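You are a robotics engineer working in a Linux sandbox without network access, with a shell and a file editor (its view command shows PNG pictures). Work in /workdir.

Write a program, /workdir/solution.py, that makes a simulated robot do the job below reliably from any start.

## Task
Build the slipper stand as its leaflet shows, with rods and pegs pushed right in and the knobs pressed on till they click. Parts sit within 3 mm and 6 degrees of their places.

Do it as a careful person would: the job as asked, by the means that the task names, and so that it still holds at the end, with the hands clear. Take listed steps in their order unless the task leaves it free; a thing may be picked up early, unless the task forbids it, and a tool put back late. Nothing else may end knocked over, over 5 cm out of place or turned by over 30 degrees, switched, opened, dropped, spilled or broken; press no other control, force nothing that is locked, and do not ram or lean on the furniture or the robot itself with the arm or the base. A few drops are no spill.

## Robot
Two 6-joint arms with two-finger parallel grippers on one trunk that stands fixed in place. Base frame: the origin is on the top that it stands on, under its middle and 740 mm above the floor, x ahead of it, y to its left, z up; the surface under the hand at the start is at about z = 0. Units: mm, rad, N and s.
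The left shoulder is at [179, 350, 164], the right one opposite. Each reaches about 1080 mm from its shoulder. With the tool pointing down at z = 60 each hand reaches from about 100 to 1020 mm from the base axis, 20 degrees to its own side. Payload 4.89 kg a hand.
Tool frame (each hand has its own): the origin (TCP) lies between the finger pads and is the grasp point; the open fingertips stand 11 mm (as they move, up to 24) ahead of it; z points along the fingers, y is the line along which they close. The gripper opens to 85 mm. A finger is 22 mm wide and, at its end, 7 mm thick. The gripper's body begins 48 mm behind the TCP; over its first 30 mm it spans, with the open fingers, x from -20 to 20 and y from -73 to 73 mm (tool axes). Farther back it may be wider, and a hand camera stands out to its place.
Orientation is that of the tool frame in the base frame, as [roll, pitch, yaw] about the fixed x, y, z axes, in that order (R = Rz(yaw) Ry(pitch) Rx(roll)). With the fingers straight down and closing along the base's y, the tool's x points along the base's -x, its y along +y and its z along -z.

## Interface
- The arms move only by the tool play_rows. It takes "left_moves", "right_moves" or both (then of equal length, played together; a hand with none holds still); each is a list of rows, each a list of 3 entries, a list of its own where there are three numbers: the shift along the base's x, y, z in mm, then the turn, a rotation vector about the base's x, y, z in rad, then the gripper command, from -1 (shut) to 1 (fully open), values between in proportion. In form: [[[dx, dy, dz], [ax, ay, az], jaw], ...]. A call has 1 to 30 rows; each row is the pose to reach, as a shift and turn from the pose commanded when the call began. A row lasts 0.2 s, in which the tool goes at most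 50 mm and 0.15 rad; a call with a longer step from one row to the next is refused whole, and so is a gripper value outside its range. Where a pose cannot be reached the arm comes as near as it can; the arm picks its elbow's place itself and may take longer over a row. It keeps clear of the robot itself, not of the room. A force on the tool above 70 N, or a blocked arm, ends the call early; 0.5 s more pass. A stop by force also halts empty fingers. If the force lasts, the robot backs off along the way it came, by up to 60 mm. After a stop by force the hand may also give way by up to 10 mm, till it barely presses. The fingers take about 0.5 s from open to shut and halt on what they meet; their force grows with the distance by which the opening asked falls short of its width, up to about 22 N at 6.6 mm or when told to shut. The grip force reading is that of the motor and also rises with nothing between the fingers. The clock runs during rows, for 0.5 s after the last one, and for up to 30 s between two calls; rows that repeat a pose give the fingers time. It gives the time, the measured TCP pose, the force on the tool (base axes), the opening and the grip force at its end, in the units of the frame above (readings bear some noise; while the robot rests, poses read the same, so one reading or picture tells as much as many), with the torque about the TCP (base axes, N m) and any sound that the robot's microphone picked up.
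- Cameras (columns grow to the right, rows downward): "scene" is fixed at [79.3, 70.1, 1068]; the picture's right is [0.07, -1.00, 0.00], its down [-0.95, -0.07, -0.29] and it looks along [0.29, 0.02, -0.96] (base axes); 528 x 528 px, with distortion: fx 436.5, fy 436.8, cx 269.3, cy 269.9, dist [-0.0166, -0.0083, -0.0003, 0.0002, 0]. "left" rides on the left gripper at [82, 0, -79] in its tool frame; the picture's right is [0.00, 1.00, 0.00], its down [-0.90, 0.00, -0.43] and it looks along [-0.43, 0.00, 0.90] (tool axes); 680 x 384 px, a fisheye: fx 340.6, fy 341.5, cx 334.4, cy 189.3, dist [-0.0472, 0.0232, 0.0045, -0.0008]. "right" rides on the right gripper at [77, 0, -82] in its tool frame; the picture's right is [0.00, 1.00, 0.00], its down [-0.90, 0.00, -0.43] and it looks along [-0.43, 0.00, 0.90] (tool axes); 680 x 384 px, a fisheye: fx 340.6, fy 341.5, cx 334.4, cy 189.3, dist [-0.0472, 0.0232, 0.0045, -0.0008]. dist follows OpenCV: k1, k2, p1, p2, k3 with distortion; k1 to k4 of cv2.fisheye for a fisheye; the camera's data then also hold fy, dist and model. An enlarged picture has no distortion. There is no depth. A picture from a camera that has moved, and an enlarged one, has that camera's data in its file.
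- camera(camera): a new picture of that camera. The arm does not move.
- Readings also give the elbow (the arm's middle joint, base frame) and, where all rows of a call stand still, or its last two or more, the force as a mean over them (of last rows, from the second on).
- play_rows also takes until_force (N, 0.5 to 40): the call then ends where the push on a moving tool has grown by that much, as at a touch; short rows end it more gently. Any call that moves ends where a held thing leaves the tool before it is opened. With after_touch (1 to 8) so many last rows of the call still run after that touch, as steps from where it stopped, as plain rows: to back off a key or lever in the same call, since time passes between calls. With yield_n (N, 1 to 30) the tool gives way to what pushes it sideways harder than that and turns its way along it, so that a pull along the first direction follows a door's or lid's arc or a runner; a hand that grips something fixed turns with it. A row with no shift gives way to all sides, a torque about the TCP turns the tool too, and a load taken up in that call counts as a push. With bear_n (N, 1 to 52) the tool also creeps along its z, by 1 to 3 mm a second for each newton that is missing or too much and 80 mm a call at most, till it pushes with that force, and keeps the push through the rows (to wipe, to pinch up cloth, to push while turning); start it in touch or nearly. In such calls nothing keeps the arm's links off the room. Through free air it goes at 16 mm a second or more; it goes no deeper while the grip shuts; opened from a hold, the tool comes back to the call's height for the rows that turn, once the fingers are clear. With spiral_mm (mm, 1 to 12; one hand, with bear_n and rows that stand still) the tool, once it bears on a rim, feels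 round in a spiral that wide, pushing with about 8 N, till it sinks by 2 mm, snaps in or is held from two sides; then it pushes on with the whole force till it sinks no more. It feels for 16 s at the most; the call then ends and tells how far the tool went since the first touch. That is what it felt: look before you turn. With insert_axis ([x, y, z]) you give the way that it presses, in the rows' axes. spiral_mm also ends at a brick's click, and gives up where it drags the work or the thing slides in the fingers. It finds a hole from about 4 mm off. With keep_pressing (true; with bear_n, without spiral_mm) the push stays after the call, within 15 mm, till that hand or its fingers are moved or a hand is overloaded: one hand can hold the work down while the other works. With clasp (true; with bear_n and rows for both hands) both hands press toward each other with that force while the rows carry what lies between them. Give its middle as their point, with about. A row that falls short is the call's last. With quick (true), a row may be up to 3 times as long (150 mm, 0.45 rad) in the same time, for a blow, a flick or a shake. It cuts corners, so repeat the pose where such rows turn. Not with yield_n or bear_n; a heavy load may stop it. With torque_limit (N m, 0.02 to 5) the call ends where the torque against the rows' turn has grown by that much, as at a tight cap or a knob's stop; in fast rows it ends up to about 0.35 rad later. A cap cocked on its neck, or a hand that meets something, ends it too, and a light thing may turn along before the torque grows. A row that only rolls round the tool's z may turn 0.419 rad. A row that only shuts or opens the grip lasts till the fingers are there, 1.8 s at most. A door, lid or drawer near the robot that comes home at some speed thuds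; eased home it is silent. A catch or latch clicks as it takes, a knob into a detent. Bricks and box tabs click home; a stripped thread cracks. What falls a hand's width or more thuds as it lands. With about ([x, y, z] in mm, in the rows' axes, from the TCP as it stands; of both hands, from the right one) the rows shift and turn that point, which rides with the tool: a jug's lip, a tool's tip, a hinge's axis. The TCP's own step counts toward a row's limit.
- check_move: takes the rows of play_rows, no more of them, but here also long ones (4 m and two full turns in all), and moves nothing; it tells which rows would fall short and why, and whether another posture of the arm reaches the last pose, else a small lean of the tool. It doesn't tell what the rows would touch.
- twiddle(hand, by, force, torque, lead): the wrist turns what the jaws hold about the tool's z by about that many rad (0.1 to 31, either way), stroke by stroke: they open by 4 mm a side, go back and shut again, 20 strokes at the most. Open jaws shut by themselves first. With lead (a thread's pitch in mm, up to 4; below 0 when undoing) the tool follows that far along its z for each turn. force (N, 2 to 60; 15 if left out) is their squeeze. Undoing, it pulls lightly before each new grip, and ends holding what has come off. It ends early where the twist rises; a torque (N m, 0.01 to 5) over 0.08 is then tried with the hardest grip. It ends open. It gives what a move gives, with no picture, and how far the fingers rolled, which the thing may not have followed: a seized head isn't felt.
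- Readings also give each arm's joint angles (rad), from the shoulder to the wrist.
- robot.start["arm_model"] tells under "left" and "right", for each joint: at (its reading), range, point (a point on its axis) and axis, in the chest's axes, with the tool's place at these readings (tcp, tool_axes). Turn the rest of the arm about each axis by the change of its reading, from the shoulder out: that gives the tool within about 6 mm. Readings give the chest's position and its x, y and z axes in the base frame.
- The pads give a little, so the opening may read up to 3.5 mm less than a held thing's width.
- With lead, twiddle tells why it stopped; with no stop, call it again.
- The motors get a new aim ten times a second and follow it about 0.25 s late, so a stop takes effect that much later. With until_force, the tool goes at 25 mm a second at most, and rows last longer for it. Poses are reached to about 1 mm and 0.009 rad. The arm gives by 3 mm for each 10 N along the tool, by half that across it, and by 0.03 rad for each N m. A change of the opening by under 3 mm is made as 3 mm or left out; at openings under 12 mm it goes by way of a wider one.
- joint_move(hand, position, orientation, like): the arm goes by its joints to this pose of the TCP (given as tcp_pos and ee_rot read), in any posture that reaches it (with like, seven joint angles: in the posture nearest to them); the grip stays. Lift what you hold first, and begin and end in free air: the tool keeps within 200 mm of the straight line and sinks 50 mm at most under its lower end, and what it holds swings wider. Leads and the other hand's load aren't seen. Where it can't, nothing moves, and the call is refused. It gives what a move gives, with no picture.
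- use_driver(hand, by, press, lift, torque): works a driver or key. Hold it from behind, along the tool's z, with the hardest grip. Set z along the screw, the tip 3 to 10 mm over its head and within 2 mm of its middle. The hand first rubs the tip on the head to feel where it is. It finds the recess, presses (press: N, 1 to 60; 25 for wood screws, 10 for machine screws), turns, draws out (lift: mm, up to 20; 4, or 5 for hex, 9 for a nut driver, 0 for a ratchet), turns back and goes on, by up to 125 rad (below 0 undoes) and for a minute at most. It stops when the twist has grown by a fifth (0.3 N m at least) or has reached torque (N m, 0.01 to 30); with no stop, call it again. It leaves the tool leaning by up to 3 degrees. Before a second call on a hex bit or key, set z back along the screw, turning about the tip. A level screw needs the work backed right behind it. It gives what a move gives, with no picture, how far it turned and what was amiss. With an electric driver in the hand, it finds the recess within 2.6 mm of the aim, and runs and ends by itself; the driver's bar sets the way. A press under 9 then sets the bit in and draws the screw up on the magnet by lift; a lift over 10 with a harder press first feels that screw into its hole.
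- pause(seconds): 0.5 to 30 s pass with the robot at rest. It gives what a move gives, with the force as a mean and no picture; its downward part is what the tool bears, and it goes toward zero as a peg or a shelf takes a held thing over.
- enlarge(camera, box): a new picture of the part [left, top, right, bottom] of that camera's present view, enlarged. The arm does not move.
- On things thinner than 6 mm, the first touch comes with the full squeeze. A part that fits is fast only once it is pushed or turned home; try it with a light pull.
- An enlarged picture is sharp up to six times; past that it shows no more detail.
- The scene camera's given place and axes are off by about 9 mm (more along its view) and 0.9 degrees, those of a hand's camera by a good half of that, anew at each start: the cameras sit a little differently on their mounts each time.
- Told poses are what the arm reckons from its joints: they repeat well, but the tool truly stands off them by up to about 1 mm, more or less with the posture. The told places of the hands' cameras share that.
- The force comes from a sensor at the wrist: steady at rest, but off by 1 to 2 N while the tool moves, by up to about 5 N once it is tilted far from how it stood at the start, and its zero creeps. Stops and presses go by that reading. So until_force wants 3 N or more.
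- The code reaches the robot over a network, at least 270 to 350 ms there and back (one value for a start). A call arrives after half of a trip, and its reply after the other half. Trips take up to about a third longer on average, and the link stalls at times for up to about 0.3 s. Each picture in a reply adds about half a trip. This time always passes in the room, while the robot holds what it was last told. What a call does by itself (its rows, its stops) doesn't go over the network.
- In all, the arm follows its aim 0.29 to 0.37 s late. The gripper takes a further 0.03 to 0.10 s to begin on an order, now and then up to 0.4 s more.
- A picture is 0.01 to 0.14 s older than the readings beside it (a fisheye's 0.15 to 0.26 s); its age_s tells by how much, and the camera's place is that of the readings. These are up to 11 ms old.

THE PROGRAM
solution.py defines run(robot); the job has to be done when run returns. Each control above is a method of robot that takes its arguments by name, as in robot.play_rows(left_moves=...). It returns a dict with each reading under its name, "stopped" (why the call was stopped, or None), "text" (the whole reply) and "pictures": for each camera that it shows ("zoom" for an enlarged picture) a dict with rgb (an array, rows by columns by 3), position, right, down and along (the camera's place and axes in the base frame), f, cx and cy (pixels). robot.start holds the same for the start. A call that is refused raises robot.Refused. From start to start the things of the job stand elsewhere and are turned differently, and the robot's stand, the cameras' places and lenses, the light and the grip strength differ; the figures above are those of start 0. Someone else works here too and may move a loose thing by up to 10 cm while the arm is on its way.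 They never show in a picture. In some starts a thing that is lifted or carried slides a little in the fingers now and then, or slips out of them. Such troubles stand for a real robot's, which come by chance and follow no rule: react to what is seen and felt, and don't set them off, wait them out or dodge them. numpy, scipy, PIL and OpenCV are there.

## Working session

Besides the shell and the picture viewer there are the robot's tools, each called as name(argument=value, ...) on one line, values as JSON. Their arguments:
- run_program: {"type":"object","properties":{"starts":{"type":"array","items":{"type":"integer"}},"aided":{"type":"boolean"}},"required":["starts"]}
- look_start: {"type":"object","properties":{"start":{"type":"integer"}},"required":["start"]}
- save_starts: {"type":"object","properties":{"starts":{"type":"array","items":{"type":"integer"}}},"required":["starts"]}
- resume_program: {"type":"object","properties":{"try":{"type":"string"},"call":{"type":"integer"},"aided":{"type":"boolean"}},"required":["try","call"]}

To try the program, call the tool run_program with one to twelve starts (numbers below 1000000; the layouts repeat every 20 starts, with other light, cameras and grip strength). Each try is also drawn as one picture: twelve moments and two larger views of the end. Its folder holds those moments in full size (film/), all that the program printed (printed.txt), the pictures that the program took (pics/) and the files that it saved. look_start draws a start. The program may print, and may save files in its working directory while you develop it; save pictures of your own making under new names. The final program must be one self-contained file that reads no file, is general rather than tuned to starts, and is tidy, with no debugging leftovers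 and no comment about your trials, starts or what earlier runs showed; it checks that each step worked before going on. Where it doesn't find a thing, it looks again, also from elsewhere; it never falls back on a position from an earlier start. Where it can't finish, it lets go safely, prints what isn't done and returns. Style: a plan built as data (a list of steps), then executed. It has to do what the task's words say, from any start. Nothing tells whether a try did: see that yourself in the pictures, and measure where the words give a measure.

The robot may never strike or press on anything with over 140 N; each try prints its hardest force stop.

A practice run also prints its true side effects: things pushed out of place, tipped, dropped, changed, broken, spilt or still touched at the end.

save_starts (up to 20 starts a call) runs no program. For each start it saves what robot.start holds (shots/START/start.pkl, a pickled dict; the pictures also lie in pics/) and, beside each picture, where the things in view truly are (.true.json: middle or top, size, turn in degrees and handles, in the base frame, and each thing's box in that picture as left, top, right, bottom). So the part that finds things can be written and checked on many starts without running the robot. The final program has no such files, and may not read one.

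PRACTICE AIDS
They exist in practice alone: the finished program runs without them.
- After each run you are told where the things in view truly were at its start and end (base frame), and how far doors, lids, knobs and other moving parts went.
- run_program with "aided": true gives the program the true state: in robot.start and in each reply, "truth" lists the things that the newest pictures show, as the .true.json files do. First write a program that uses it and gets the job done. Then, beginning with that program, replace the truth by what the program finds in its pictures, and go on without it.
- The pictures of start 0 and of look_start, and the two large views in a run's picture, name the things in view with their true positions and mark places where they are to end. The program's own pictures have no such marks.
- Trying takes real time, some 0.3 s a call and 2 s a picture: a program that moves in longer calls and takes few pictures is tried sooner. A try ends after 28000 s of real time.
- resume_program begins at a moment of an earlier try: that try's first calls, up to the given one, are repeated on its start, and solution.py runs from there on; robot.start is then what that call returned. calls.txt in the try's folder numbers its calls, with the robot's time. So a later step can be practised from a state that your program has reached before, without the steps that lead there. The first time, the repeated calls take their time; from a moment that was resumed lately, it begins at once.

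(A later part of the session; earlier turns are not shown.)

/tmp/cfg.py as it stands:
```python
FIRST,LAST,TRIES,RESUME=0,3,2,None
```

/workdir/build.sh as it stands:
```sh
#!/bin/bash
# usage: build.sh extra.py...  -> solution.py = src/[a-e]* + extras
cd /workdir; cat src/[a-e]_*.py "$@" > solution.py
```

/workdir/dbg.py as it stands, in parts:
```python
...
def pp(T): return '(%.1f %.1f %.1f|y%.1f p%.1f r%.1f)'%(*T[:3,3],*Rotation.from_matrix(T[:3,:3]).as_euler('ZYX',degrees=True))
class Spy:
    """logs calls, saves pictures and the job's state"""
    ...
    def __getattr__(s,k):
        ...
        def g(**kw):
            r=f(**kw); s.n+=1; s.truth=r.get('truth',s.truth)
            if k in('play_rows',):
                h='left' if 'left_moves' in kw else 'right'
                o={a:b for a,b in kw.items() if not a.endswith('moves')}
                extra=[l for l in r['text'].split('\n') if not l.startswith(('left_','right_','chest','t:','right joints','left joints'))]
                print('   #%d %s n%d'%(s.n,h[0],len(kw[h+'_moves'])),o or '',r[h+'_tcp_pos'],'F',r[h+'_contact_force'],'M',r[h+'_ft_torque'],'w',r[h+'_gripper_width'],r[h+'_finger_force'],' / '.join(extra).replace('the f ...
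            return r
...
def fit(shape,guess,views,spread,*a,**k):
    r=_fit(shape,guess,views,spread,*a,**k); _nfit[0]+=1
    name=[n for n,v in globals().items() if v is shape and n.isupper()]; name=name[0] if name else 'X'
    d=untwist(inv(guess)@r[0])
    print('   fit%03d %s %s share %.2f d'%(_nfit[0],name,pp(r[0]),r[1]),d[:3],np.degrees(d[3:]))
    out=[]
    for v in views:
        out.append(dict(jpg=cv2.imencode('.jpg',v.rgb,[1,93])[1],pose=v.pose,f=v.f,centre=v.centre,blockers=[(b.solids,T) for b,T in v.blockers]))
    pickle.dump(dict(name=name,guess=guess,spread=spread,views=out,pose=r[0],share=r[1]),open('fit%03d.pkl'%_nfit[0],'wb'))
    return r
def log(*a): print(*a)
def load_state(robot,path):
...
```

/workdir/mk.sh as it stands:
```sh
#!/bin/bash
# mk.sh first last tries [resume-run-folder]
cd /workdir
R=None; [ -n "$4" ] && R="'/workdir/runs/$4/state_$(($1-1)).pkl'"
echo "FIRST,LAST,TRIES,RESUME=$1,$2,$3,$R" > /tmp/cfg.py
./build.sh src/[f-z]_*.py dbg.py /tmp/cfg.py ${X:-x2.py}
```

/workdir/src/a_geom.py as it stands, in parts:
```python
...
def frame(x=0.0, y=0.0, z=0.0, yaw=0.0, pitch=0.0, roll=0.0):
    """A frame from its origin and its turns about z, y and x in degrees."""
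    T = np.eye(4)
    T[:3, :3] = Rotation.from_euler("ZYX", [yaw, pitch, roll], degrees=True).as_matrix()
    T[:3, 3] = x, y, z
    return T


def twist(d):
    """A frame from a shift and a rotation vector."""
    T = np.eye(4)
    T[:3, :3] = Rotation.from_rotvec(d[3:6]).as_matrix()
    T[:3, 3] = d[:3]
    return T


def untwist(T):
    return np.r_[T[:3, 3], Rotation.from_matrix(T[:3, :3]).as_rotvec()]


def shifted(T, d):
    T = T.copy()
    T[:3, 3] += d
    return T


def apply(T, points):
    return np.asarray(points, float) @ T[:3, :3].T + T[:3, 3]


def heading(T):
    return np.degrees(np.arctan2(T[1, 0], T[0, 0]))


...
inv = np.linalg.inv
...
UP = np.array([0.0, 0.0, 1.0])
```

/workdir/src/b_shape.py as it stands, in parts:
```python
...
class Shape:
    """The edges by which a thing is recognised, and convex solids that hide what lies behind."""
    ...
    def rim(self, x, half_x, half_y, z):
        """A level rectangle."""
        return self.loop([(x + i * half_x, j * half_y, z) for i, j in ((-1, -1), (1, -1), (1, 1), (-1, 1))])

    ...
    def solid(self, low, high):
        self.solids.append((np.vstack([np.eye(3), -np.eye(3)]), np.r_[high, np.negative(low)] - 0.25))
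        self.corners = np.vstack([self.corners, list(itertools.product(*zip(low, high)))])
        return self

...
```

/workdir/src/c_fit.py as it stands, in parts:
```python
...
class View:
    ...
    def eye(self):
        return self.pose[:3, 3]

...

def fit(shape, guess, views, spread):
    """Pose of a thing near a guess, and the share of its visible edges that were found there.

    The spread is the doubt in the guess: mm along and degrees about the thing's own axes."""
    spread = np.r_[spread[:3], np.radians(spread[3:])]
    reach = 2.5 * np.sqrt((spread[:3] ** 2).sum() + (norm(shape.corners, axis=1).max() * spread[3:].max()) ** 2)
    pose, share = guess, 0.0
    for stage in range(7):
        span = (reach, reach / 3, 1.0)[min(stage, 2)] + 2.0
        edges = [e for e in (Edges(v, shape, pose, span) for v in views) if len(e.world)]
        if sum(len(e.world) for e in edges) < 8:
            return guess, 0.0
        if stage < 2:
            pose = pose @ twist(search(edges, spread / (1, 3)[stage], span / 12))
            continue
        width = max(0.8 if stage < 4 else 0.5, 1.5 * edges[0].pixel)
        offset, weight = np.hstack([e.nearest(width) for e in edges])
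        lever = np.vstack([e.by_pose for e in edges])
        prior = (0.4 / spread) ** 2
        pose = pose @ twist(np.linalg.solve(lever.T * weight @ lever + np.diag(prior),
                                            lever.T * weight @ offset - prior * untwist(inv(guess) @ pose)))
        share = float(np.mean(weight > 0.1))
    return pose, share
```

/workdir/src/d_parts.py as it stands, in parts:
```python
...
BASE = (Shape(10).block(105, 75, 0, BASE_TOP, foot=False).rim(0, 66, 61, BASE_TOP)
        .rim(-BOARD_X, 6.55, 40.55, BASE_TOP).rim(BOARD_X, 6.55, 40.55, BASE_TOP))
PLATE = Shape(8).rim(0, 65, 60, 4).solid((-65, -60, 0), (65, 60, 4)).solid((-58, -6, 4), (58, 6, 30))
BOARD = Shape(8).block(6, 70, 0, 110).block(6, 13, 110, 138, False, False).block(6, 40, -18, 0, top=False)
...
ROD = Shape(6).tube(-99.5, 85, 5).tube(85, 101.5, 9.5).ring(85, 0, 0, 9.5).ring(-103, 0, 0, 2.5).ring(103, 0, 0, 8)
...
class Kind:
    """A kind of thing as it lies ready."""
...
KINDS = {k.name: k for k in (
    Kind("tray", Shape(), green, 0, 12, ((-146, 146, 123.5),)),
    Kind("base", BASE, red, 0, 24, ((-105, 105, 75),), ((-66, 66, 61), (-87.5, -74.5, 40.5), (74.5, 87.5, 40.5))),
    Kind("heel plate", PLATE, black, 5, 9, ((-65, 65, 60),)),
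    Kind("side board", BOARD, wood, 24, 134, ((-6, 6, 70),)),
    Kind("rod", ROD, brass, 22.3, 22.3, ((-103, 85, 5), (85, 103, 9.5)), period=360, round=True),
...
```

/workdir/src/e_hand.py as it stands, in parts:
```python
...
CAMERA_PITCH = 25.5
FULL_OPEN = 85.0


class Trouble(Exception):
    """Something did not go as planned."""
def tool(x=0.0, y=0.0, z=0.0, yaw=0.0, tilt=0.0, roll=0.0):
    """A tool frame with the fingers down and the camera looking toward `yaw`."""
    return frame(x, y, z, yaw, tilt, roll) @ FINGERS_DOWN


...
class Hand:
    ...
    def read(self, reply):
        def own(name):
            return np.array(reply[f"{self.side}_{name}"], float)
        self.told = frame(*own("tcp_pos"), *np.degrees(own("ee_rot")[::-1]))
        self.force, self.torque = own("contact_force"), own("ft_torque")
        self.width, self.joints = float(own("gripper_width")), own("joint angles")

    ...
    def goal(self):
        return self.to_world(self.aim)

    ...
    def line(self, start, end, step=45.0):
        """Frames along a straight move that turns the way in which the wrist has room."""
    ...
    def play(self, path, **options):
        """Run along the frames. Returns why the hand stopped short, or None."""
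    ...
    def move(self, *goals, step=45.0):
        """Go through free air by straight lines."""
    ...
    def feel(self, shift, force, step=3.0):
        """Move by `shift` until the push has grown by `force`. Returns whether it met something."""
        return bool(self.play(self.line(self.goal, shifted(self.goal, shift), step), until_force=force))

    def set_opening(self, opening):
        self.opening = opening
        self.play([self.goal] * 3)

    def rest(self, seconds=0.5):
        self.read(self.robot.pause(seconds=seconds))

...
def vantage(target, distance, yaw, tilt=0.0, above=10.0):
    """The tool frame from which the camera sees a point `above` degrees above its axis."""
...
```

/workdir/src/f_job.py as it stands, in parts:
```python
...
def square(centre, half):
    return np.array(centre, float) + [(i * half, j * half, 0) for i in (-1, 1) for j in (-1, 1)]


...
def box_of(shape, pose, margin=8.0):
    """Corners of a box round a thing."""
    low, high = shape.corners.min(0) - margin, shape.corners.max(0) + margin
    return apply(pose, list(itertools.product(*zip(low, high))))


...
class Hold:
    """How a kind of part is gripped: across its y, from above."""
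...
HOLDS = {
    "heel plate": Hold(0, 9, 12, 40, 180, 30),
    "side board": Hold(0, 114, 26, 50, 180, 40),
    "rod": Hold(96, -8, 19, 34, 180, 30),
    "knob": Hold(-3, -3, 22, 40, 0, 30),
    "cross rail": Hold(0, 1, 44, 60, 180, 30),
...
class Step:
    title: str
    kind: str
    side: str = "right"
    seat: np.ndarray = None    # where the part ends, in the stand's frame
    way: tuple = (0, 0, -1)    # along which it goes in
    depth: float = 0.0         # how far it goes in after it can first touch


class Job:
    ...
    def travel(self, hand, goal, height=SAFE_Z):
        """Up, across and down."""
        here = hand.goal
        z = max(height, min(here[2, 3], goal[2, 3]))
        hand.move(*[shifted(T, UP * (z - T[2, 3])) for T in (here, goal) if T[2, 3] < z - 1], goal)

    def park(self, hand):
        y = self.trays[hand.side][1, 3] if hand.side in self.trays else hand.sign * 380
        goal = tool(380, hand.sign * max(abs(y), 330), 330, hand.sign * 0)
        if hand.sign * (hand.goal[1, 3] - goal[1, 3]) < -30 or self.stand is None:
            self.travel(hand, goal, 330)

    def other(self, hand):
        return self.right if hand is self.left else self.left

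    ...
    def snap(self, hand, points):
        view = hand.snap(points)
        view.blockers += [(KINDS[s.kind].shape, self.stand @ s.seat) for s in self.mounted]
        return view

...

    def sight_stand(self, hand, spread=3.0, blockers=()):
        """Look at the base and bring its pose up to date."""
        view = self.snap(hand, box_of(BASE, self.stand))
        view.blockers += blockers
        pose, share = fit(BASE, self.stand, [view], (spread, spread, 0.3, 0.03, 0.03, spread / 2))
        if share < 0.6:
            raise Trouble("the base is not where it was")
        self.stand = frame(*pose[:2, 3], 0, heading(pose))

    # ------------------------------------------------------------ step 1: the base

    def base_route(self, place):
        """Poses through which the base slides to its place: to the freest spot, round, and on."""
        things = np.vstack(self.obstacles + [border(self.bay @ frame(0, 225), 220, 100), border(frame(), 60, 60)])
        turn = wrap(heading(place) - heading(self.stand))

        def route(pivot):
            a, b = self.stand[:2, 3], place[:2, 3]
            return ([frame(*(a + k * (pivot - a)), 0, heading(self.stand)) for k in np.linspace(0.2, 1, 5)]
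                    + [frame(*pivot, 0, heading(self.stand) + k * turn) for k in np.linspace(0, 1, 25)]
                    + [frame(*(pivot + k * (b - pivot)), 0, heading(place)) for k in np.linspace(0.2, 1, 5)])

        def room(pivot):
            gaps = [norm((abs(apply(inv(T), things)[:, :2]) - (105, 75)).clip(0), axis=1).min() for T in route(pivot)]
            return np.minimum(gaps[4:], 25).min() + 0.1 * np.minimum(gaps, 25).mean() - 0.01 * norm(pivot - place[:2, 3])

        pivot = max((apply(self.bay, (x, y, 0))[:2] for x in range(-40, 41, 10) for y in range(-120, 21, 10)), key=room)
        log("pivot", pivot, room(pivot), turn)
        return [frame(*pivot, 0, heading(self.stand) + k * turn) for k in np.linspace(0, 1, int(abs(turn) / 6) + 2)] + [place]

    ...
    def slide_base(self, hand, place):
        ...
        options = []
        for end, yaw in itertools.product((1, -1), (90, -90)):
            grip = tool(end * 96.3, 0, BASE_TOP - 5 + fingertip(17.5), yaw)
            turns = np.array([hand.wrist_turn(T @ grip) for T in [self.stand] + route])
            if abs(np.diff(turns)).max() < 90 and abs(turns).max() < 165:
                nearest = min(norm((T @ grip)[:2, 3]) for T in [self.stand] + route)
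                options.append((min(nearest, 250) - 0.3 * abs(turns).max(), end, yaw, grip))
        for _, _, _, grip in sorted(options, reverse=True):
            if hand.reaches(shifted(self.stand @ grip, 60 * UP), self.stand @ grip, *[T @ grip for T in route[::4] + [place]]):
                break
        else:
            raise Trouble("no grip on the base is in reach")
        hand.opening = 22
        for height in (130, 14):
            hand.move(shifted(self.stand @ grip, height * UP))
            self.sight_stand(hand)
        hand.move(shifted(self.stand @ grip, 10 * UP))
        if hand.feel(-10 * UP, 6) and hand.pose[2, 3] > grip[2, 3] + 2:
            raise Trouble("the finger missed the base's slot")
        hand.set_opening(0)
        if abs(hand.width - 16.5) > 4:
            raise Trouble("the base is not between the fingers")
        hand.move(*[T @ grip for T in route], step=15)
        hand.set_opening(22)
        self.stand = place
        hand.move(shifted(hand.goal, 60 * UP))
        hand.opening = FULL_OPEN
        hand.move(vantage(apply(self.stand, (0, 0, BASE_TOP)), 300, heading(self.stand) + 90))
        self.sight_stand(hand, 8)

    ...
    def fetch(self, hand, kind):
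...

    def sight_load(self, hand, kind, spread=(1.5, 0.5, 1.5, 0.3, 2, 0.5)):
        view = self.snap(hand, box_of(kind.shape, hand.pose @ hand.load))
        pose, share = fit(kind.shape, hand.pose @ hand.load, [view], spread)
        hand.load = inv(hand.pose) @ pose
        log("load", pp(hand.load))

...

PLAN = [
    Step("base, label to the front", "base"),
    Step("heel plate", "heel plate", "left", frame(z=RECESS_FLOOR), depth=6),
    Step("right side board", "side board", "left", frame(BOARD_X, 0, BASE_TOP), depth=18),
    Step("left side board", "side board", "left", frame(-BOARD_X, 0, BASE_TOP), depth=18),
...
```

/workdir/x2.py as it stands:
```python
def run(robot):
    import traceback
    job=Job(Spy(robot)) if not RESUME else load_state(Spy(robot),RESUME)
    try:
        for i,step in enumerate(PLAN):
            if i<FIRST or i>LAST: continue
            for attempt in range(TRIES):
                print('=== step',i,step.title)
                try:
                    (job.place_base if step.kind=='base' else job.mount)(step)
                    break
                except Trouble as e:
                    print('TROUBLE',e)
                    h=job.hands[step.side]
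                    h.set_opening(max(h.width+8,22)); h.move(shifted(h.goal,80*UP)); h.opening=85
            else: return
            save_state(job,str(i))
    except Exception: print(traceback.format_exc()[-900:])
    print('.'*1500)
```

View /tmp/m.png

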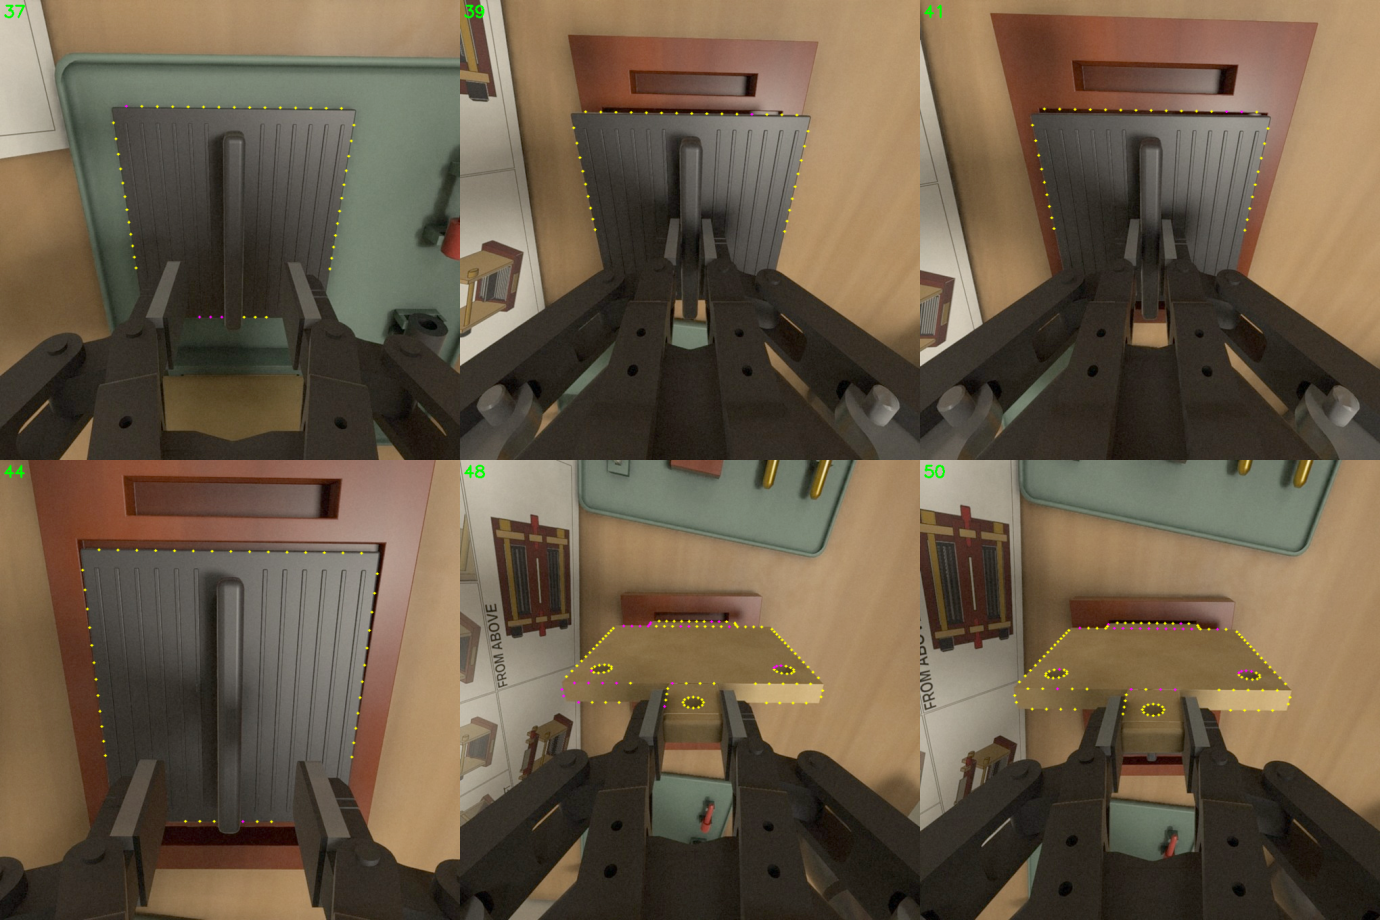

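```bash
cd /workdir; python - <<'EOF'
s=open('src/d_parts.py').read()
s=s.replace("PLATE = Shape(8).rim(0, 65, 60, 4).solid((-65, -60, 0), (65, 60, 4)).solid((-58, -6, 4), (58, 6, 30))",
"PLATE = Shape(8).rim(0, 65, 60, 6).solid((-65, -60, 0), (65, 60, 6)).solid((-52, -5, 6), (52, 5, 30))")
s=s.replace('Kind("heel plate", PLATE, black, 5, 9,','Kind("heel plate", PLATE, black, 5, 11,')
open('src/d_parts.py','w').write(s)
s=open('src/c_fit.py').read()
s=s.replace("def fit(shape, guess, views, spread):","def fit(shape, guess, views, spread, nearby=False):").replace("for stage in range(7):","for stage in range(2 * nearby, 7):")
s=s.rstrip()+'''


def follow(shape, pose, views, spread):
    """As fit, for a thing that has most likely stayed where it was."""
    stayed = fit(shape, pose, views, np.minimum(spread, 1.5), nearby=True)
    if stayed[1] > 0.85:
        return stayed
    moved = fit(shape, pose, views, spread)
    return moved if moved[1] > stayed[1] + 0.08 else stayed


'''
open('src/c_fit.py','w').write(s)
s=open('src/e_hand.py').read()
s=s.replace('''    def set_opening(self''','''    def home_in(self, goal, point):
        """Make a short move exactly: the aim allows for how the tool last stood off it.

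        What counts most is where `point`, given in the tool's frame, comes to lie."""
        off = untwist(inv(self.pose @ frame(*point)) @ self.goal @ frame(*point))
        aim = goal @ frame(*point) @ twist(off.clip(-MOST_OFF, MOST_OFF)) @ frame(*-point)
        return bool(self.play(self.line(self.goal, aim, 5) + [aim], until_force=6))

    def set_opening(self''')
s=s.replace("FULL_OPEN = 85.0\n","FULL_OPEN = 85.0\nMOST_OFF = np.array([2.0, 2.0, 2.0, 0.012, 0.012, 0.012])\n")
open('src/e_hand.py','w').write(s)

s=open('src/f_job.py').read()
s=s.replace('"heel plate": Hold(0, 9, 12,','"heel plate": Hold(0, 9, 10,')
a=s.index('    def sight_stand'); b=s.index('    # ------------------------------------------------------------ step 1')
s=s[:a]+'''    def sight_stand(self, hand, spread=3.0, view=None):
        """Look at the base and bring its pose up to date."""
        view = view or self.snap(hand, box_of(BASE, self.stand))
        pose, share = follow(BASE, self.stand, [view], (spread, spread, 0.3, 0.03, 0.03, spread / 2))
        if share < 0.6:
            raise Trouble("the base is not where it was")
        self.stand = frame(*pose[:2, 3], 0, heading(pose))

'''+s[b:]
a=s.index('        hand.move(*[T @ grip for T in route], step=15)'); b=s.index('        hand.move(shifted(hand.goal, 60 * UP))\n        hand.opening = FULL_OPEN')
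s=s[:a]+'''        held = grip
        for T in route + [place] * 2:
            hand.move(T @ held, step=12)
            view = hand.snap(box_of(BASE, T, 20))
            self.stand = max((fit(BASE, hand.pose @ frame(yaw=lag) @ inv(grip), [view], (1.5, 3, 0.3, 0.03, 0.03, 2))
                              for lag in range(-16, 17, 8)), key=lambda found: found[1])[0]
            self.stand = frame(*self.stand[:2, 3], 0, heading(self.stand))
            held = shifted(inv(self.stand) @ hand.goal, 0)
            log("slid", pp(self.stand), "for", pp(T), "held", pp(held))
        hand.move(self.stand @ grip)
        hand.set_opening(23)
'''+s[b:]
s=s.replace("np.linspace(0, 1, int(abs(turn) / 6) + 2)] + [place]","np.linspace(0, 1, int(abs(turn) / 20) + 2)] + [place]").replace("for T in route[::4] + [place]]","for T in route]")
a=s.index('    def sight_load'); b=s.index('PLAN = [')
s=s[:a]+'''    def sight_load(self, hand, kind, also=np.zeros((0, 3))):
        view = self.snap(hand, np.vstack([box_of(kind.shape, hand.pose @ hand.load), also]))
        pose, share = follow(kind.shape, hand.pose @ hand.load, [view], (3, 0.5, 3, 0.3, 3, 0.5))
        hand.load = inv(hand.pose) @ pose
        log("load", pp(hand.load))
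        view.blockers.append((kind.shape, pose))
        return view

    def mount(self, step):
        hand, kind = self.hands[step.side], KINDS[step.kind]
        self.park(self.other(hand))
        self.fetch(hand, kind)
        way = self.stand[:3, :3] @ step.way

        def hover(back):
            return shifted(self.stand @ step.seat, -way * (step.depth + back)) @ inv(hand.load)

        self.travel(hand, hover(45), 230)
        for back, look in ((25, True), (15, False), (9, True), (6, False), (3, False)):
            if look:
                self.sight_stand(hand, 2, self.sight_load(hand, kind, box_of(BASE, self.stand)))
            hand.home_in(hover(back), apply(hand.load, step.tip))
            log("part", pp(inv(self.stand) @ hand.pose @ hand.load))
        hand.feel(way * (step.depth + 8), 8, 3)
        log("part", pp(inv(self.stand) @ hand.pose @ hand.load))
        hand.play([hand.goal] * 5, bear_n=20, spiral_mm=3)
        log("part", pp(inv(self.stand) @ hand.pose @ hand.load))
        self.sight_load(hand, kind)
        log("part", pp(inv(self.stand) @ hand.pose @ hand.load))
        hand.set_opening(HOLDS[step.kind].opening)
        hand.move(shifted(hand.goal, 60 * UP))
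        self.mounted.append(step)
        self.sight_stand(hand, 1)
        fit(kind.shape, self.stand @ step.seat, [hand.snap(box_of(kind.shape, self.stand @ step.seat))], (1.5, 1.5, 1.5, 1, 1, 1))


'''+s[b:]
s=s.replace('''it can first touch
''','''it can first touch
    tip: tuple = (0, 0, 0)     # the point of the part that goes in first
''').replace("BASE_TOP), depth=18)","BASE_TOP), depth=18, tip=(0, 0, -18))")
open('src/f_job.py','w').write(s)
s=open('dbg.py').read()
s=s.replace("print('   fit%03d %s %s share %.2f d'%(_nfit[0],name,pp(r[0]),r[1]),d[:3],np.degrees(d[3:]))","print('   fit%03d %s%s %s %.2f'%(_nfit[0],name,'~'*bool(k),pp(r[0]),r[1]))")
s=s.replace("if k in('play_rows',):","if k=='play_rows':").replace("r[h+'_gripper_width'],r[h+'_finger_force'],","r[h+'_gripper_width'],")
open('dbg.py','w').write(s)
s=open('x2.py').read()
s=s.replace("print('.'*1500)","print(' '*1500)")
open('x2.py','w').write(s)
EOF
./mk.sh 0 3 2
```

```text
(no output)
```

run_program(starts=[0])

```text
start 0: the program ran to its end; ended at 264 s after 149 calls; force stops 0; side effects: none; picture: runs/012_start0/film.png
truly, at the start (base frame, mm): slipper stand base middle [355.0, 124.0, 12.0], turned -25.0 degrees; heel plate middle [436.0, 367.0, 20.0], turned -93.0 degrees; cross rail middle [388.0, -201.0, 20.0], turned -93.0 degrees; slipper sign middle [460.0, -145.0, 22.0], turned -93.0 degrees; side board middle [439.0, 539.0, 86.0], turned -93.0 degrees; brass rod middle [277.0, -199.0, 22.0], turned -3.0 degrees; locking peg middle [310.0, 353.0, 22.0], turned 178.0 degrees; side board middle [436.0, 479.0, 86.0], turned -93.0 degrees; brass rod middle [322.0, -201.0, 22.0], turned -3.0 degrees; locking peg middle [454.0, -285.0, 22.0], turned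 -174.0 degrees; rod knob middle [319.0, 515.0, 22.0], turned -2.0 degrees; rod knob middle [316.0, 445.0, 22.0], turned -2.0 degrees; slipper stand leaflet middle [606.0, 104.0, 133.0], turned -93.0 degrees; board tray middle [399.0, 429.0, 11.0], turned -93.0 degrees; rod tray middle [369.0, -201.0, 10.0], turned -93.0 degrees
truly, at the end (base frame, mm): slipper stand base middle [393.0, 109.0, 12.0], turned -94.0 degrees; heel plate middle [392.0, 108.0, 33.0], turned -94.0 degrees; cross rail middle [388.0, -201.0, 20.0], turned -93.0 degrees; slipper sign middle [460.0, -145.0, 22.0], turned -93.0 degrees; side board middle [398.0, 190.0, 88.0], turned -93.0 degrees; brass rod middle [277.0, -199.0, 22.0], turned -3.0 degrees; locking peg middle [311.0, 353.0, 22.0], turned 177.0 degrees; side board middle [388.0, 28.0, 88.0], turned -94.0 degrees; brass rod middle [322.0, -201.0, 22.0], turned -3.0 degrees; locking peg middle [454.0, -285.0, 22.0], turned -174.0 degrees; rod knob middle [319.0, 515.0, 22.0], turned -2.0 degrees; rod knob middle [316.0, 445.0, 22.0], turned -2.0 degrees; slipper stand leaflet middle [606.0, 104.0, 133.0], turned -93.0 degrees; board tray middle [399.0, 429.0, 11.0], turned -93.0 degrees; rod tray middle [369.0, -201.0, 10.0], turned -93.0 degrees
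ce': 8} [398.2, 190.7, 173.3] F [-1.1, -0.1, 0.1] M [-0.03, -0.06, 0.0] w 25.8 stopped in row 5 (left hand): TOUCH
part (-80.5 0.2 38.7|y0.5 p-0.1 r0.1)
   #144 l n5 {'bear_n': 20, 'spiral_mm': 3} [397.9, 190.5, 157.1] F [-1.4, 0.3, 1.1] M [-0.04, -0.11, -0.01] w 25.8 the left tool went since the first touch: [-0.2, -0.4, -16.2] / stopped in row 5 (left hand): it sank and bears again, or is held from two sides; the commanded pose is now the measured one
part (-80.0 0.2 22.5|y0.2 p-0.2 r0.2)
   fit100 BOARD~ (399.2 189.6 23.9|y-92.9 p-0.3 r0.1) 0.74
   fit101 BOARD (399.2 189.6 24.2|y-92.9 p-0.2 r0.1) 0.80
load (0.5 0.3 133.0|y0.4 p0.3 r-179.9)
part (-80.6 0.7 23.9|y0.8 p-0.3 r0.1)
   #146 l n3  [397.9, 190.5, 157.1] F [-1.0, 0.1, 0.0] M [-0.03, -0.14, 0.04] w 50.5 
   #147 l n2  [397.6, 190.4, 216.8] F [-0.8, 0.5, -0.5] M [-0.1, -0.11, 0.01] w 50.5 
   fit102 BASE~ (393.3 109.0 0.2|y-93.7 p0.0 r0.0) 0.99
   fit103 BOARD (399.2 189.8 24.2|y-92.9 p-0.1 r0.0) 0.80
STATE 3 after call 149
```

```bash
cd /workdir; grep -E 'slid|TROUBLE|===|^part|^load|bear_n|TOUCH|STATE|Error' runs/012_start0/printed.txt | cut -c1-420
```

```text
=== step 0 base, label to the front
slid (349.9 115.7 0.0|y-27.9 p0.0 r0.0) for (346.0 111.6 0.0|y-25.4 p0.0 r0.0) held (94.7 -1.3 42.7|y-87.5 p0.0 r180.0)
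slid (340.2 106.2 0.0|y-37.6 p0.0 r0.0) for (346.0 111.6 0.0|y-42.3 p0.0 r0.0) held (95.7 -1.2 42.7|y-92.3 p0.0 r-180.0)
slid (331.3 101.6 0.0|y-47.8 p0.0 r0.0) for (346.0 111.6 0.0|y-59.2 p0.0 r0.0) held (96.0 -2.6 42.7|y-103.7 p0.0 r-180.0)
slid (335.6 108.7 0.0|y-69.7 p0.0 r0.0) for (346.0 111.6 0.0|y-76.1 p0.0 r0.0) held (96.1 -2.5 42.7|y-110.1 p0.0 r-180.0)
slid (347.2 112.1 0.0|y-93.5 p0.0 r0.0) for (346.0 111.6 0.0|y-93.0 p0.0 r0.0) held (96.7 -2.7 42.7|y-109.6 p0.0 r-180.0)
slid (388.9 108.5 0.0|y-93.2 p0.0 r0.0) for (391.0 109.2 0.0|y-93.0 p0.0 r0.0) held (95.8 -0.3 42.7|y-109.4 p0.0 r-180.0)
slid (391.0 108.7 0.0|y-93.4 p0.0 r0.0) for (391.0 109.2 0.0|y-93.0 p0.0 r0.0) held (95.3 0.3 42.7|y-108.9 p0.0 r-180.0)
slid (392.6 109.2 0.0|y-93.6 p0.0 r0.0) for (391.0 109.2 0.0|y-93.0 p0.0 r0.0) held (95.4 -0.3 42.7|y-108.3 p0.0 r-180.0)
STATE 0 after call 65
=== step 1 heel plate
load (0.2 0.5 33.1|y0.4 p0.1 r180.0)
load (0.1 0.5 33.3|y0.3 p0.2 r180.0)
part (0.0 -0.5 48.9|y0.1 p0.1 r-0.2)
part (0.3 -0.6 39.1|y0.1 p0.1 r-0.2)
load (0.2 0.4 32.8|y0.2 p-0.1 r180.0)
part (0.7 -0.5 33.0|y-0.3 p0.1 r0.4)
part (-0.0 0.1 29.8|y0.2 p-0.1 r-0.0)
part (-0.0 -0.0 27.5|y-0.3 p-0.1 r-0.0)
   #87 l n5 {'until_force': 8} [393.5, 110.3, 51.1] F [0.3, -0.1, -0.4] M [-0.08, -0.02, 0.04] w 9.9 stopped in row 5 (left hand): TOUCH
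part (0.3 0.4 18.3|y-0.3 p-0.1 r-0.0)
   #88 l n5 {'bear_n': 20, 'spiral_mm': 3} [391.3, 109.1, 50.5] F [-0.7, 0.0, 1.3] M [-0.06, -0.04, 0.08] w 9.9 the left tool went since the first touch: [-2.0, -1.3, -0.4] / stopped in row 5 (left hand): it sank and bears again, or is held from two sides; the commanded pose is now the measured one
part (1.3 -1.8 17.7|y-0.4 p0.5 r-0.1)
load (0.2 0.2 32.1|y0.2 p0.2 r180.0)
part (0.8 -0.8 18.4|y-0.3 p0.3 r-0.1)
STATE 1 after call 93
=== step 2 right side board
load (0.1 0.3 137.6|y-0.0 p-0.2 r-179.9)
load (0.1 0.3 138.1|y0.1 p-0.1 r-179.8)
part (81.5 -1.4 67.5|y-0.0 p0.1 r-0.3)
part (80.0 0.7 57.2|y-0.0 p0.3 r0.3)
load (0.1 0.3 138.1|y0.1 p-0.0 r-179.8)
part (82.9 -0.9 51.1|y-0.0 p-0.4 r-0.1)
part (80.5 0.6 48.3|y0.4 p0.2 r0.3)
part (81.0 -0.5 44.7|y-0.0 p0.0 r-0.2)
   #115 l n9 {'until_force': 8} [387.8, 29.3, 162.6] F [-0.6, 1.4, 0.4] M [-0.22, -0.14, 0.02] w 25.8 stopped in row 9 (left hand): TOUCH
part (81.2 -0.9 24.5|y-0.0 p0.0 r-0.2)
   #116 l n5 {'bear_n': 20, 'spiral_mm': 3} [387.9, 27.8, 160.5] F [-0.6, 0.8, 7.1] M [-0.03, -0.07, 0.23] w 25.8 the left tool went since the first touch: [0.1, -1.3, -2.0]
part (82.5 -0.2 22.4|y-0.3 p0.1 r0.0)
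load (0.2 0.2 137.3|y-0.0 p0.4 r-179.8)
part (81.8 0.6 23.1|y-0.2 p-0.2 r0.0)
STATE 2 after call 121
=== step 3 left side board
load (0.2 0.0 134.4|y0.9 p-0.1 r-179.7)
load (0.3 0.1 134.4|y0.9 p-0.1 r-179.8)
part (-80.5 -0.0 66.1|y0.4 p0.0 r0.1)
part (-80.6 0.4 56.6|y0.4 p0.0 r0.1)
load (0.3 0.2 134.6|y0.9 p0.0 r-179.8)
part (-80.5 -0.8 49.9|y0.5 p-0.1 r0.1)
part (-80.9 0.1 47.5|y0.5 p-0.1 r0.1)
part (-80.8 0.3 44.5|y0.5 p-0.1 r0.1)
   #143 l n9 {'until_force': 8} [398.2, 190.7, 173.3] F [-1.1, -0.1, 0.1] M [-0.03, -0.06, 0.0] w 25.8 stopped in row 5 (left hand): TOUCH
part (-80.5 0.2 38.7|y0.5 p-0.1 r0.1)
   #144 l n5 {'bear_n': 20, 'spiral_mm': 3} [397.9, 190.5, 157.1] F [-1.4, 0.3, 1.1] M [-0.04, -0.11, -0.01] w 25.8 the left tool went since the first touch: [-0.2, -0.4, -16.2] / stopped in row 5 (left hand): it sank and bears again, or is held from two sides; the commanded pose is now the measured one
part (-80.0 0.2 22.5|y0.2 p-0.2 r0.2)
load (0.5 0.3 133.0|y0.4 p0.3 r-179.9)
part (-80.6 0.7 23.9|y0.8 p-0.3 r0.1)
STATE 3 after call 149
```

```bash
cd /workdir; cat > x3.py <<'EOF'
def run(robot):
    job=load_state(robot,RESUME); h=job.left
    T0=tool(390,60,260,87); h.move(T0)
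    def err(): 
        e=untwist(inv(frame(*h.goal[:3,3]))@h.pose@inv(h.goal)@frame(*h.goal[:3,3])); return '[%5.2f %5.2f %5.2f|%5.2f %5.2f %5.2f]'%(*e[:3],*np.degrees(e[3:]))
    for d in [(0,30,0),(0,-30,0),(30,0,0),(-30,0,0),(0,0,30),(0,0,-30),(0,0,-10),(0,0,-5),(0,0,-3)]:
        h.move(shifted(h.goal,np.array(d,float))); o=err()
        for k in range(2): h.rest(0.5 if k==0 else 2); o+=err()
        print(d,o)
    for d in [(0.3,0,0)]*6+[(0,0.3,0)]*6+[(0,-0.5,0)]*5:
        h.play([shifted(h.goal,np.array(d,float))]*3); print(d,err())
    for k in range(4):
        T=h.goal; h.play([shifted(T,np.array([0,0,8.]))]*2+[T]*3); print('bob',err())
    for k in range(3):
        T=h.goal; h.play([T@twist(np.array([2,2,0,.02,.02,.02])*a) for a in (1,-.8,.6,-.45,.3,-.2,.1,0,0)]); print('dither',err())
    print(' '*1500)
EOF
X=x3.py ./mk.sh 4 4 1 012_start0
```

```text
(no output)
```

resume_program(try="012_start0", call=149)

```text
start 0: the program ran to its end; ended at 361 s after 52 calls; force stops 0; side effects: none; picture: runs/013_start0/film.png
truly, at the start (base frame, mm): slipper stand base middle [355.0, 124.0, 12.0], turned -25.0 degrees; heel plate middle [436.0, 367.0, 20.0], turned -93.0 degrees; cross rail middle [388.0, -201.0, 20.0], turned -93.0 degrees; slipper sign middle [460.0, -145.0, 22.0], turned -93.0 degrees; side board middle [439.0, 539.0, 86.0], turned -93.0 degrees; brass rod middle [277.0, -199.0, 22.0], turned -3.0 degrees; locking peg middle [310.0, 353.0, 22.0], turned 178.0 degrees; side board middle [436.0, 479.0, 86.0], turned -93.0 degrees; brass rod middle [322.0, -201.0, 22.0], turned -3.0 degrees; locking peg middle [454.0, -285.0, 22.0], turned -174.0 degrees; rod knob middle [319.0, 515.0, 22.0], turned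 -2.0 degrees; rod knob middle [316.0, 445.0, 22.0], turned -2.0 degrees; slipper stand leaflet middle [606.0, 104.0, 133.0], turned -93.0 degrees; board tray middle [399.0, 429.0, 11.0], turned -93.0 degrees; rod tray middle [369.0, -201.0, 10.0], turned -93.0 degrees
truly, at the end (base frame, mm): slipper stand base middle [393.0, 109.0, 12.0], turned -94.0 degrees; heel plate middle [392.0, 108.0, 33.0], turned -94.0 degrees; cross rail middle [388.0, -201.0, 20.0], turned -93.0 degrees; slipper sign middle [460.0, -145.0, 22.0], turned -93.0 degrees; side board middle [398.0, 190.0, 88.0], turned -93.0 degrees; brass rod middle [277.0, -199.0, 22.0], turned -3.0 degrees; locking peg middle [311.0, 353.0, 22.0], turned 177.0 degrees; side board middle [388.0, 28.0, 88.0], turned -94.0 degrees; brass rod middle [322.0, -201.0, 22.0], turned -3.0 degrees; locking peg middle [454.0, -285.0, 22.0], turned -174.0 degrees; rod knob middle [319.0, 515.0, 22.0], turned -2.0 degrees; rod knob middle [316.0, 445.0, 22.0], turned -2.0 degrees; slipper stand leaflet middle [606.0, 104.0, 133.0], turned -93.0 degrees; rod tray middle [369.0, -201.0, 10.0], turned -93.0 degrees
0) [-0.03  0.15  0.00| 0.09 -0.12  0.01]
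(0.3, 0, 0) [-0.33  0.15  0.00| 0.09 -0.12  0.01]
(0.3, 0, 0) [ 0.07  0.35 -0.10| 0.09 -0.12  0.01]
(0, 0.3, 0) [-0.03 -0.05 -0.10| 0.09 -0.12  0.01]
(0, 0.3, 0) [-0.03 -0.25 -0.10| 0.09 -0.12  0.01]
(0, 0.3, 0) [-0.03 -0.65 -0.10| 0.09 -0.12  0.01]
(0, 0.3, 0) [ 0.17 -0.05 -0.30| 0.09 -0.12  0.01]
(0, 0.3, 0) [ 0.17 -0.35 -0.30| 0.09 -0.12  0.01]
(0, 0.3, 0) [ 0.17 -0.65 -0.30| 0.09 -0.12  0.01]
(0, -0.5, 0) [ 0.17 -0.15 -0.30| 0.09 -0.12  0.01]
(0, -0.5, 0) [ 0.17  0.35 -0.30| 0.09 -0.12  0.01]
(0, -0.5, 0) [ 0.07  0.05 -0.30| 0.09 -0.12  0.01]
(0, -0.5, 0) [ 0.07  0.55 -0.30| 0.09 -0.12  0.01]
(0, -0.5, 0) [ 0.17 -0.25 -0.30| 0.09 -0.12  0.01]
bob [-0.13 -0.05 -0.10| 0.09 -0.12  0.01]
bob [-0.33  0.05 -0.20| 0.09 -0.12  0.01]
bob [-0.33  0.05  0.00| 0.09 -0.12  0.01]
bob [-0.33  0.35  0.00| 0.09 -0.12  0.01]
dither [-0.03 -0.35  0.00|-0.14 -0.05 -0.11]
dither [-0.03 -0.35 -0.10|-0.14  0.01  0.01]
dither [ 0.07 -0.25 -0.20|-0.02  0.01  0.12]
```

```bash
cd /workdir; cat runs/013*/printed.txt
```

```text
(0, 30, 0) [-0.43  0.35  0.00|-0.03 -0.12  0.01][-0.33  0.35  0.20| 0.09 -0.12  0.01][-0.33  0.35  0.20| 0.09 -0.12  0.01]
(0, -30, 0) [-0.23  0.15 -0.50| 0.14 -0.13  0.01][-0.33  0.15 -0.50| 0.09 -0.12  0.01][-0.33  0.15 -0.50| 0.09 -0.12  0.01]
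(30, 0, 0) [-0.43 -0.05 -0.60| 0.09  0.00  0.01][ 0.07  0.05 -0.50| 0.09 -0.12  0.01][ 0.07  0.05 -0.50| 0.09 -0.12  0.01]
(-30, 0, 0) [ 0.07  0.45 -0.30| 0.08 -0.18  0.01][ 0.27  0.45 -0.40| 0.09 -0.12  0.01][ 0.27  0.45 -0.40| 0.09 -0.12  0.01]
(0, 0, 30) [ 0.07  0.15 -0.10| 0.08 -0.18  0.01][-0.03  0.15 -0.30| 0.09 -0.12  0.01][-0.03  0.15 -0.20| 0.09 -0.12  0.01]
(0, 0, -30) [ 0.07 -0.05  0.00| 0.14 -0.13  0.01][ 0.07 -0.05  0.10| 0.09 -0.12  0.01][ 0.07 -0.05  0.10| 0.09 -0.12  0.01]
(0, 0, -10) [ 0.07  0.25  0.00| 0.09 -0.12  0.01][ 0.07  0.25  0.20| 0.09 -0.12  0.01][ 0.07  0.25  0.20| 0.09 -0.12  0.01]
(0, 0, -5) [ 0.17 -0.05  0.00| 0.09 -0.12  0.01][ 0.07  0.05  0.00| 0.09 -0.12  0.01][ 0.07  0.05  0.00| 0.09 -0.12  0.01]
(0, 0, -3) [ 0.17 -0.05 -0.30| 0.09 -0.12  0.01][ 0.07 -0.05 -0.30| 0.09 -0.12  0.01][ 0.07 -0.05 -0.30| 0.09 -0.12  0.01]
(0.3, 0, 0) [-0.23 -0.05 -0.30| 0.09 -0.12  0.01]
(0.3, 0, 0) [-0.53 -0.05 -0.30| 0.09 -0.12  0.01]
(0.3, 0, 0) [ 0.27  0.15 -0.10| 0.09 -0.12  0.01]
(0.3, 0, 0) [-0.03  0.15  0.00| 0.09 -0.12  0.01]
(0.3, 0, 0) [-0.33  0.15  0.00| 0.09 -0.12  0.01]
(0.3, 0, 0) [ 0.07  0.35 -0.10| 0.09 -0.12  0.01]
(0, 0.3, 0) [-0.03 -0.05 -0.10| 0.09 -0.12  0.01]
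(0, 0.3, 0) [-0.03 -0.25 -0.10| 0.09 -0.12  0.01]
(0, 0.3, 0) [-0.03 -0.65 -0.10| 0.09 -0.12  0.01]
(0, 0.3, 0) [ 0.17 -0.05 -0.30| 0.09 -0.12  0.01]
(0, 0.3, 0) [ 0.17 -0.35 -0.30| 0.09 -0.12  0.01]
(0, 0.3, 0) [ 0.17 -0.65 -0.30| 0.09 -0.12  0.01]
(0, -0.5, 0) [ 0.17 -0.15 -0.30| 0.09 -0.12  0.01]
(0, -0.5, 0) [ 0.17  0.35 -0.30| 0.09 -0.12  0.01]
(0, -0.5, 0) [ 0.07  0.05 -0.30| 0.09 -0.12  0.01]
(0, -0.5, 0) [ 0.07  0.55 -0.30| 0.09 -0.12  0.01]
(0, -0.5, 0) [ 0.17 -0.25 -0.30| 0.09 -0.12  0.01]
bob [-0.13 -0.05 -0.10| 0.09 -0.12  0.01]
bob [-0.33  0.05 -0.20| 0.09 -0.12  0.01]
bob [-0.33  0.05  0.00| 0.09 -0.12  0.01]
bob [-0.33  0.35  0.00| 0.09 -0.12  0.01]
dither [-0.03 -0.35  0.00|-0.14 -0.05 -0.11]
dither [-0.03 -0.35 -0.10|-0.14  0.01  0.01]
dither [ 0.07 -0.25 -0.20|-0.02  0.01  0.12]
                                                                                                                                                                                                                                                                                                                                                                                                                                                                                                                                                                                                                                                                                                                                                                                                                                                                                                                                                                                                                                                                                                                                                                                                                                                                                                                                                                                                                                                                                                                                                            
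```

```bash
cd /workdir; python - <<'EOF'
s=open('src/e_hand.py').read()
a=s.index('    def home_in'); b=s.index('    def set_opening')
s=s[:a]+'''    def turn_to(self, goal):
        """Take up a frame exactly. The arm ignores small turns, so it goes by way of a larger one."""
        self.move(goal @ frame(yaw=1.5), goal)

    def home_in(self, goal, point):
        """Without turning, bring a point of the tool's frame to where the goal would have it."""
        shift = apply(goal, point) - self.goal[:3, 3] - self.pose[:3, :3] @ point
        return self.feel(shift, 6, 5)

'''+s[b:]
s=s.replace("MOST_OFF = np.array([2.0, 2.0, 2.0, 0.012, 0.012, 0.012])\n","")
open('src/e_hand.py','w').write(s)
EOF
cat > x3.py <<'EOF'
def keep(name,v): pickle.dump(dict(name=name,views=[dict(jpg=cv2.imencode('.jpg',v.rgb,[1,95])[1],pose=v.pose,f=v.f,centre=v.centre,blockers=[])],pose=np.eye(4)),open('fit%03d.pkl'%name,'wb'))
def run(robot):
    job=load_state(Spy(robot),RESUME); h=job.right; L=job.left
    job.park(L)
    job.fetch(h,KINDS['rod'])
    S=job.stand
    goal=S@frame(87+103+20,-54,116)@inv(h.load)
    job.travel(h,goal,230)
    job.sight_load(h,KINDS['rod'])
    vs=[]
    for yaw,tilt in ((-90,0),(-45,-10),(-135,-10)):
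        job.travel(L,S@vantage((110,-54,116),280,yaw+90,tilt),300)
        vs.append(L.snap(apply(S,square((130,-30,116),110))))
        fit(BOARD,S@frame(81,0,24),vs[-1:],(1,1,1,1,1,1))
    fit(ROD,h.pose@h.load,vs,(1,3,8,.1,5,1))
    print(pp(h.pose@h.load))
    print(' '*1500)
EOF
X=x3.py ./mk.sh 4 4 1 012_start0
```

```text
(no output)
```

resume_program(try="012_start0", call=149)

```text
start 0: the program ran to its end; ended at 305 s after 22 calls; force stops 0; side effects: stand rod0 is still touched; picture: runs/014_start0/film.png
truly, at the start (base frame, mm): slipper stand base middle [355.0, 124.0, 12.0], turned -25.0 degrees; heel plate middle [436.0, 367.0, 20.0], turned -93.0 degrees; cross rail middle [388.0, -201.0, 20.0], turned -93.0 degrees; slipper sign middle [460.0, -145.0, 22.0], turned -93.0 degrees; side board middle [439.0, 539.0, 86.0], turned -93.0 degrees; brass rod middle [277.0, -199.0, 22.0], turned -3.0 degrees; locking peg middle [310.0, 353.0, 22.0], turned 178.0 degrees; side board middle [436.0, 479.0, 86.0], turned -93.0 degrees; brass rod middle [322.0, -201.0, 22.0], turned -3.0 degrees; locking peg middle [454.0, -285.0, 22.0], turned -174.0 degrees; rod knob middle [319.0, 515.0, 22.0], turned -2.0 degrees; rod knob middle [316.0, 445.0, 22.0], turned -2.0 degrees; slipper stand leaflet middle [606.0, 104.0, 133.0], turned -93.0 degrees; board tray middle [399.0, 429.0, 11.0], turned -93.0 degrees; rod tray middle [369.0, -201.0, 10.0], turned -93.0 degrees
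truly, at the end (base frame, mm): slipper stand base middle [393.0, 109.0, 12.0], turned -94.0 degrees; heel plate middle [392.0, 108.0, 33.0], turned -94.0 degrees; cross rail middle [388.0, -201.0, 20.0], turned -93.0 degrees; slipper sign middle [460.0, -145.0, 22.0], turned -93.0 degrees; side board middle [398.0, 190.0, 88.0], turned -93.0 degrees; brass rod middle [325.0, -97.0, 117.0], turned -7.0 degrees; locking peg middle [311.0, 353.0, 22.0], turned 177.0 degrees; side board middle [388.0, 28.0, 88.0], turned -94.0 degrees; brass rod middle [322.0, -201.0, 22.0], turned -3.0 degrees; locking peg middle [454.0, -284.0, 22.0], turned 178.0 degrees; rod knob middle [319.0, 515.0, 22.0], turned -2.0 degrees; rod knob middle [316.0, 445.0, 22.0], turned -2.0 degrees; rod tray middle [370.0, -201.0, 10.0], turned -93.0 degrees; slipper stand leaflet middle [606.0, 104.0, 133.0], turned -93.0 degrees
12 r n3  [272.8, -294.4, 68.5] F [0.0, -0.5, -1.2] M [0.02, -0.01, -0.01] w 18.6 
width 18.6 force [-0.1 -0.2 -1. ] [-0.02 -0.03 -0.01]
   fit003 ROD~ (277.3 -199.1 52.9|y-92.6 p-0.5 r0.0) 0.69
   fit004 ROD (277.2 -199.1 52.6|y-92.6 p-0.6 r0.0) 0.72
load (-95.9 -0.1 15.7|y0.1 p0.3 r179.9)
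   #15 r n10  [319.8, -192.6, 132.2] F [0.0, 0.0, -0.6] M [-0.06, -0.03, 0.0] w 18.6 
   fit005 ROD~ (325.7 -97.9 116.3|y-93.6 p-0.3 r-0.1) 0.86
load (-95.8 -0.0 15.9|y0.1 p0.4 r179.9)
   #17 l n12  [330.9, 1.0, 304.8] F [-0.3, 0.5, 0.1] M [-0.1, -0.04, 0.02] w 50.5 
   fit006 BOARD (388.9 27.8 24.5|y-93.6 p-0.1 r-0.3) 0.77
   #19 l n7  [310.5, 26.5, 302.1] F [-0.4, -0.7, 0.1] M [0.09, -0.06, 0.04] w 50.5 
   fit007 BOARD (388.6 28.5 24.5|y-93.7 p-0.0 r-0.2) 0.89
   #21 l n12  [354.3, 23.7, 302.2] F [-1.1, -0.9, -0.5] M [0.09, -0.13, 0.03] w 50.5 
   fit008 BOARD (389.0 28.4 23.9|y-93.7 p-0.1 r-0.2) 0.75
   fit009 ROD (326.6 -97.7 116.3|y-92.9 p0.9 r-0.1) 0.56
(325.7 -97.9 116.3|y-93.6 p-0.3 r-0.1)
```

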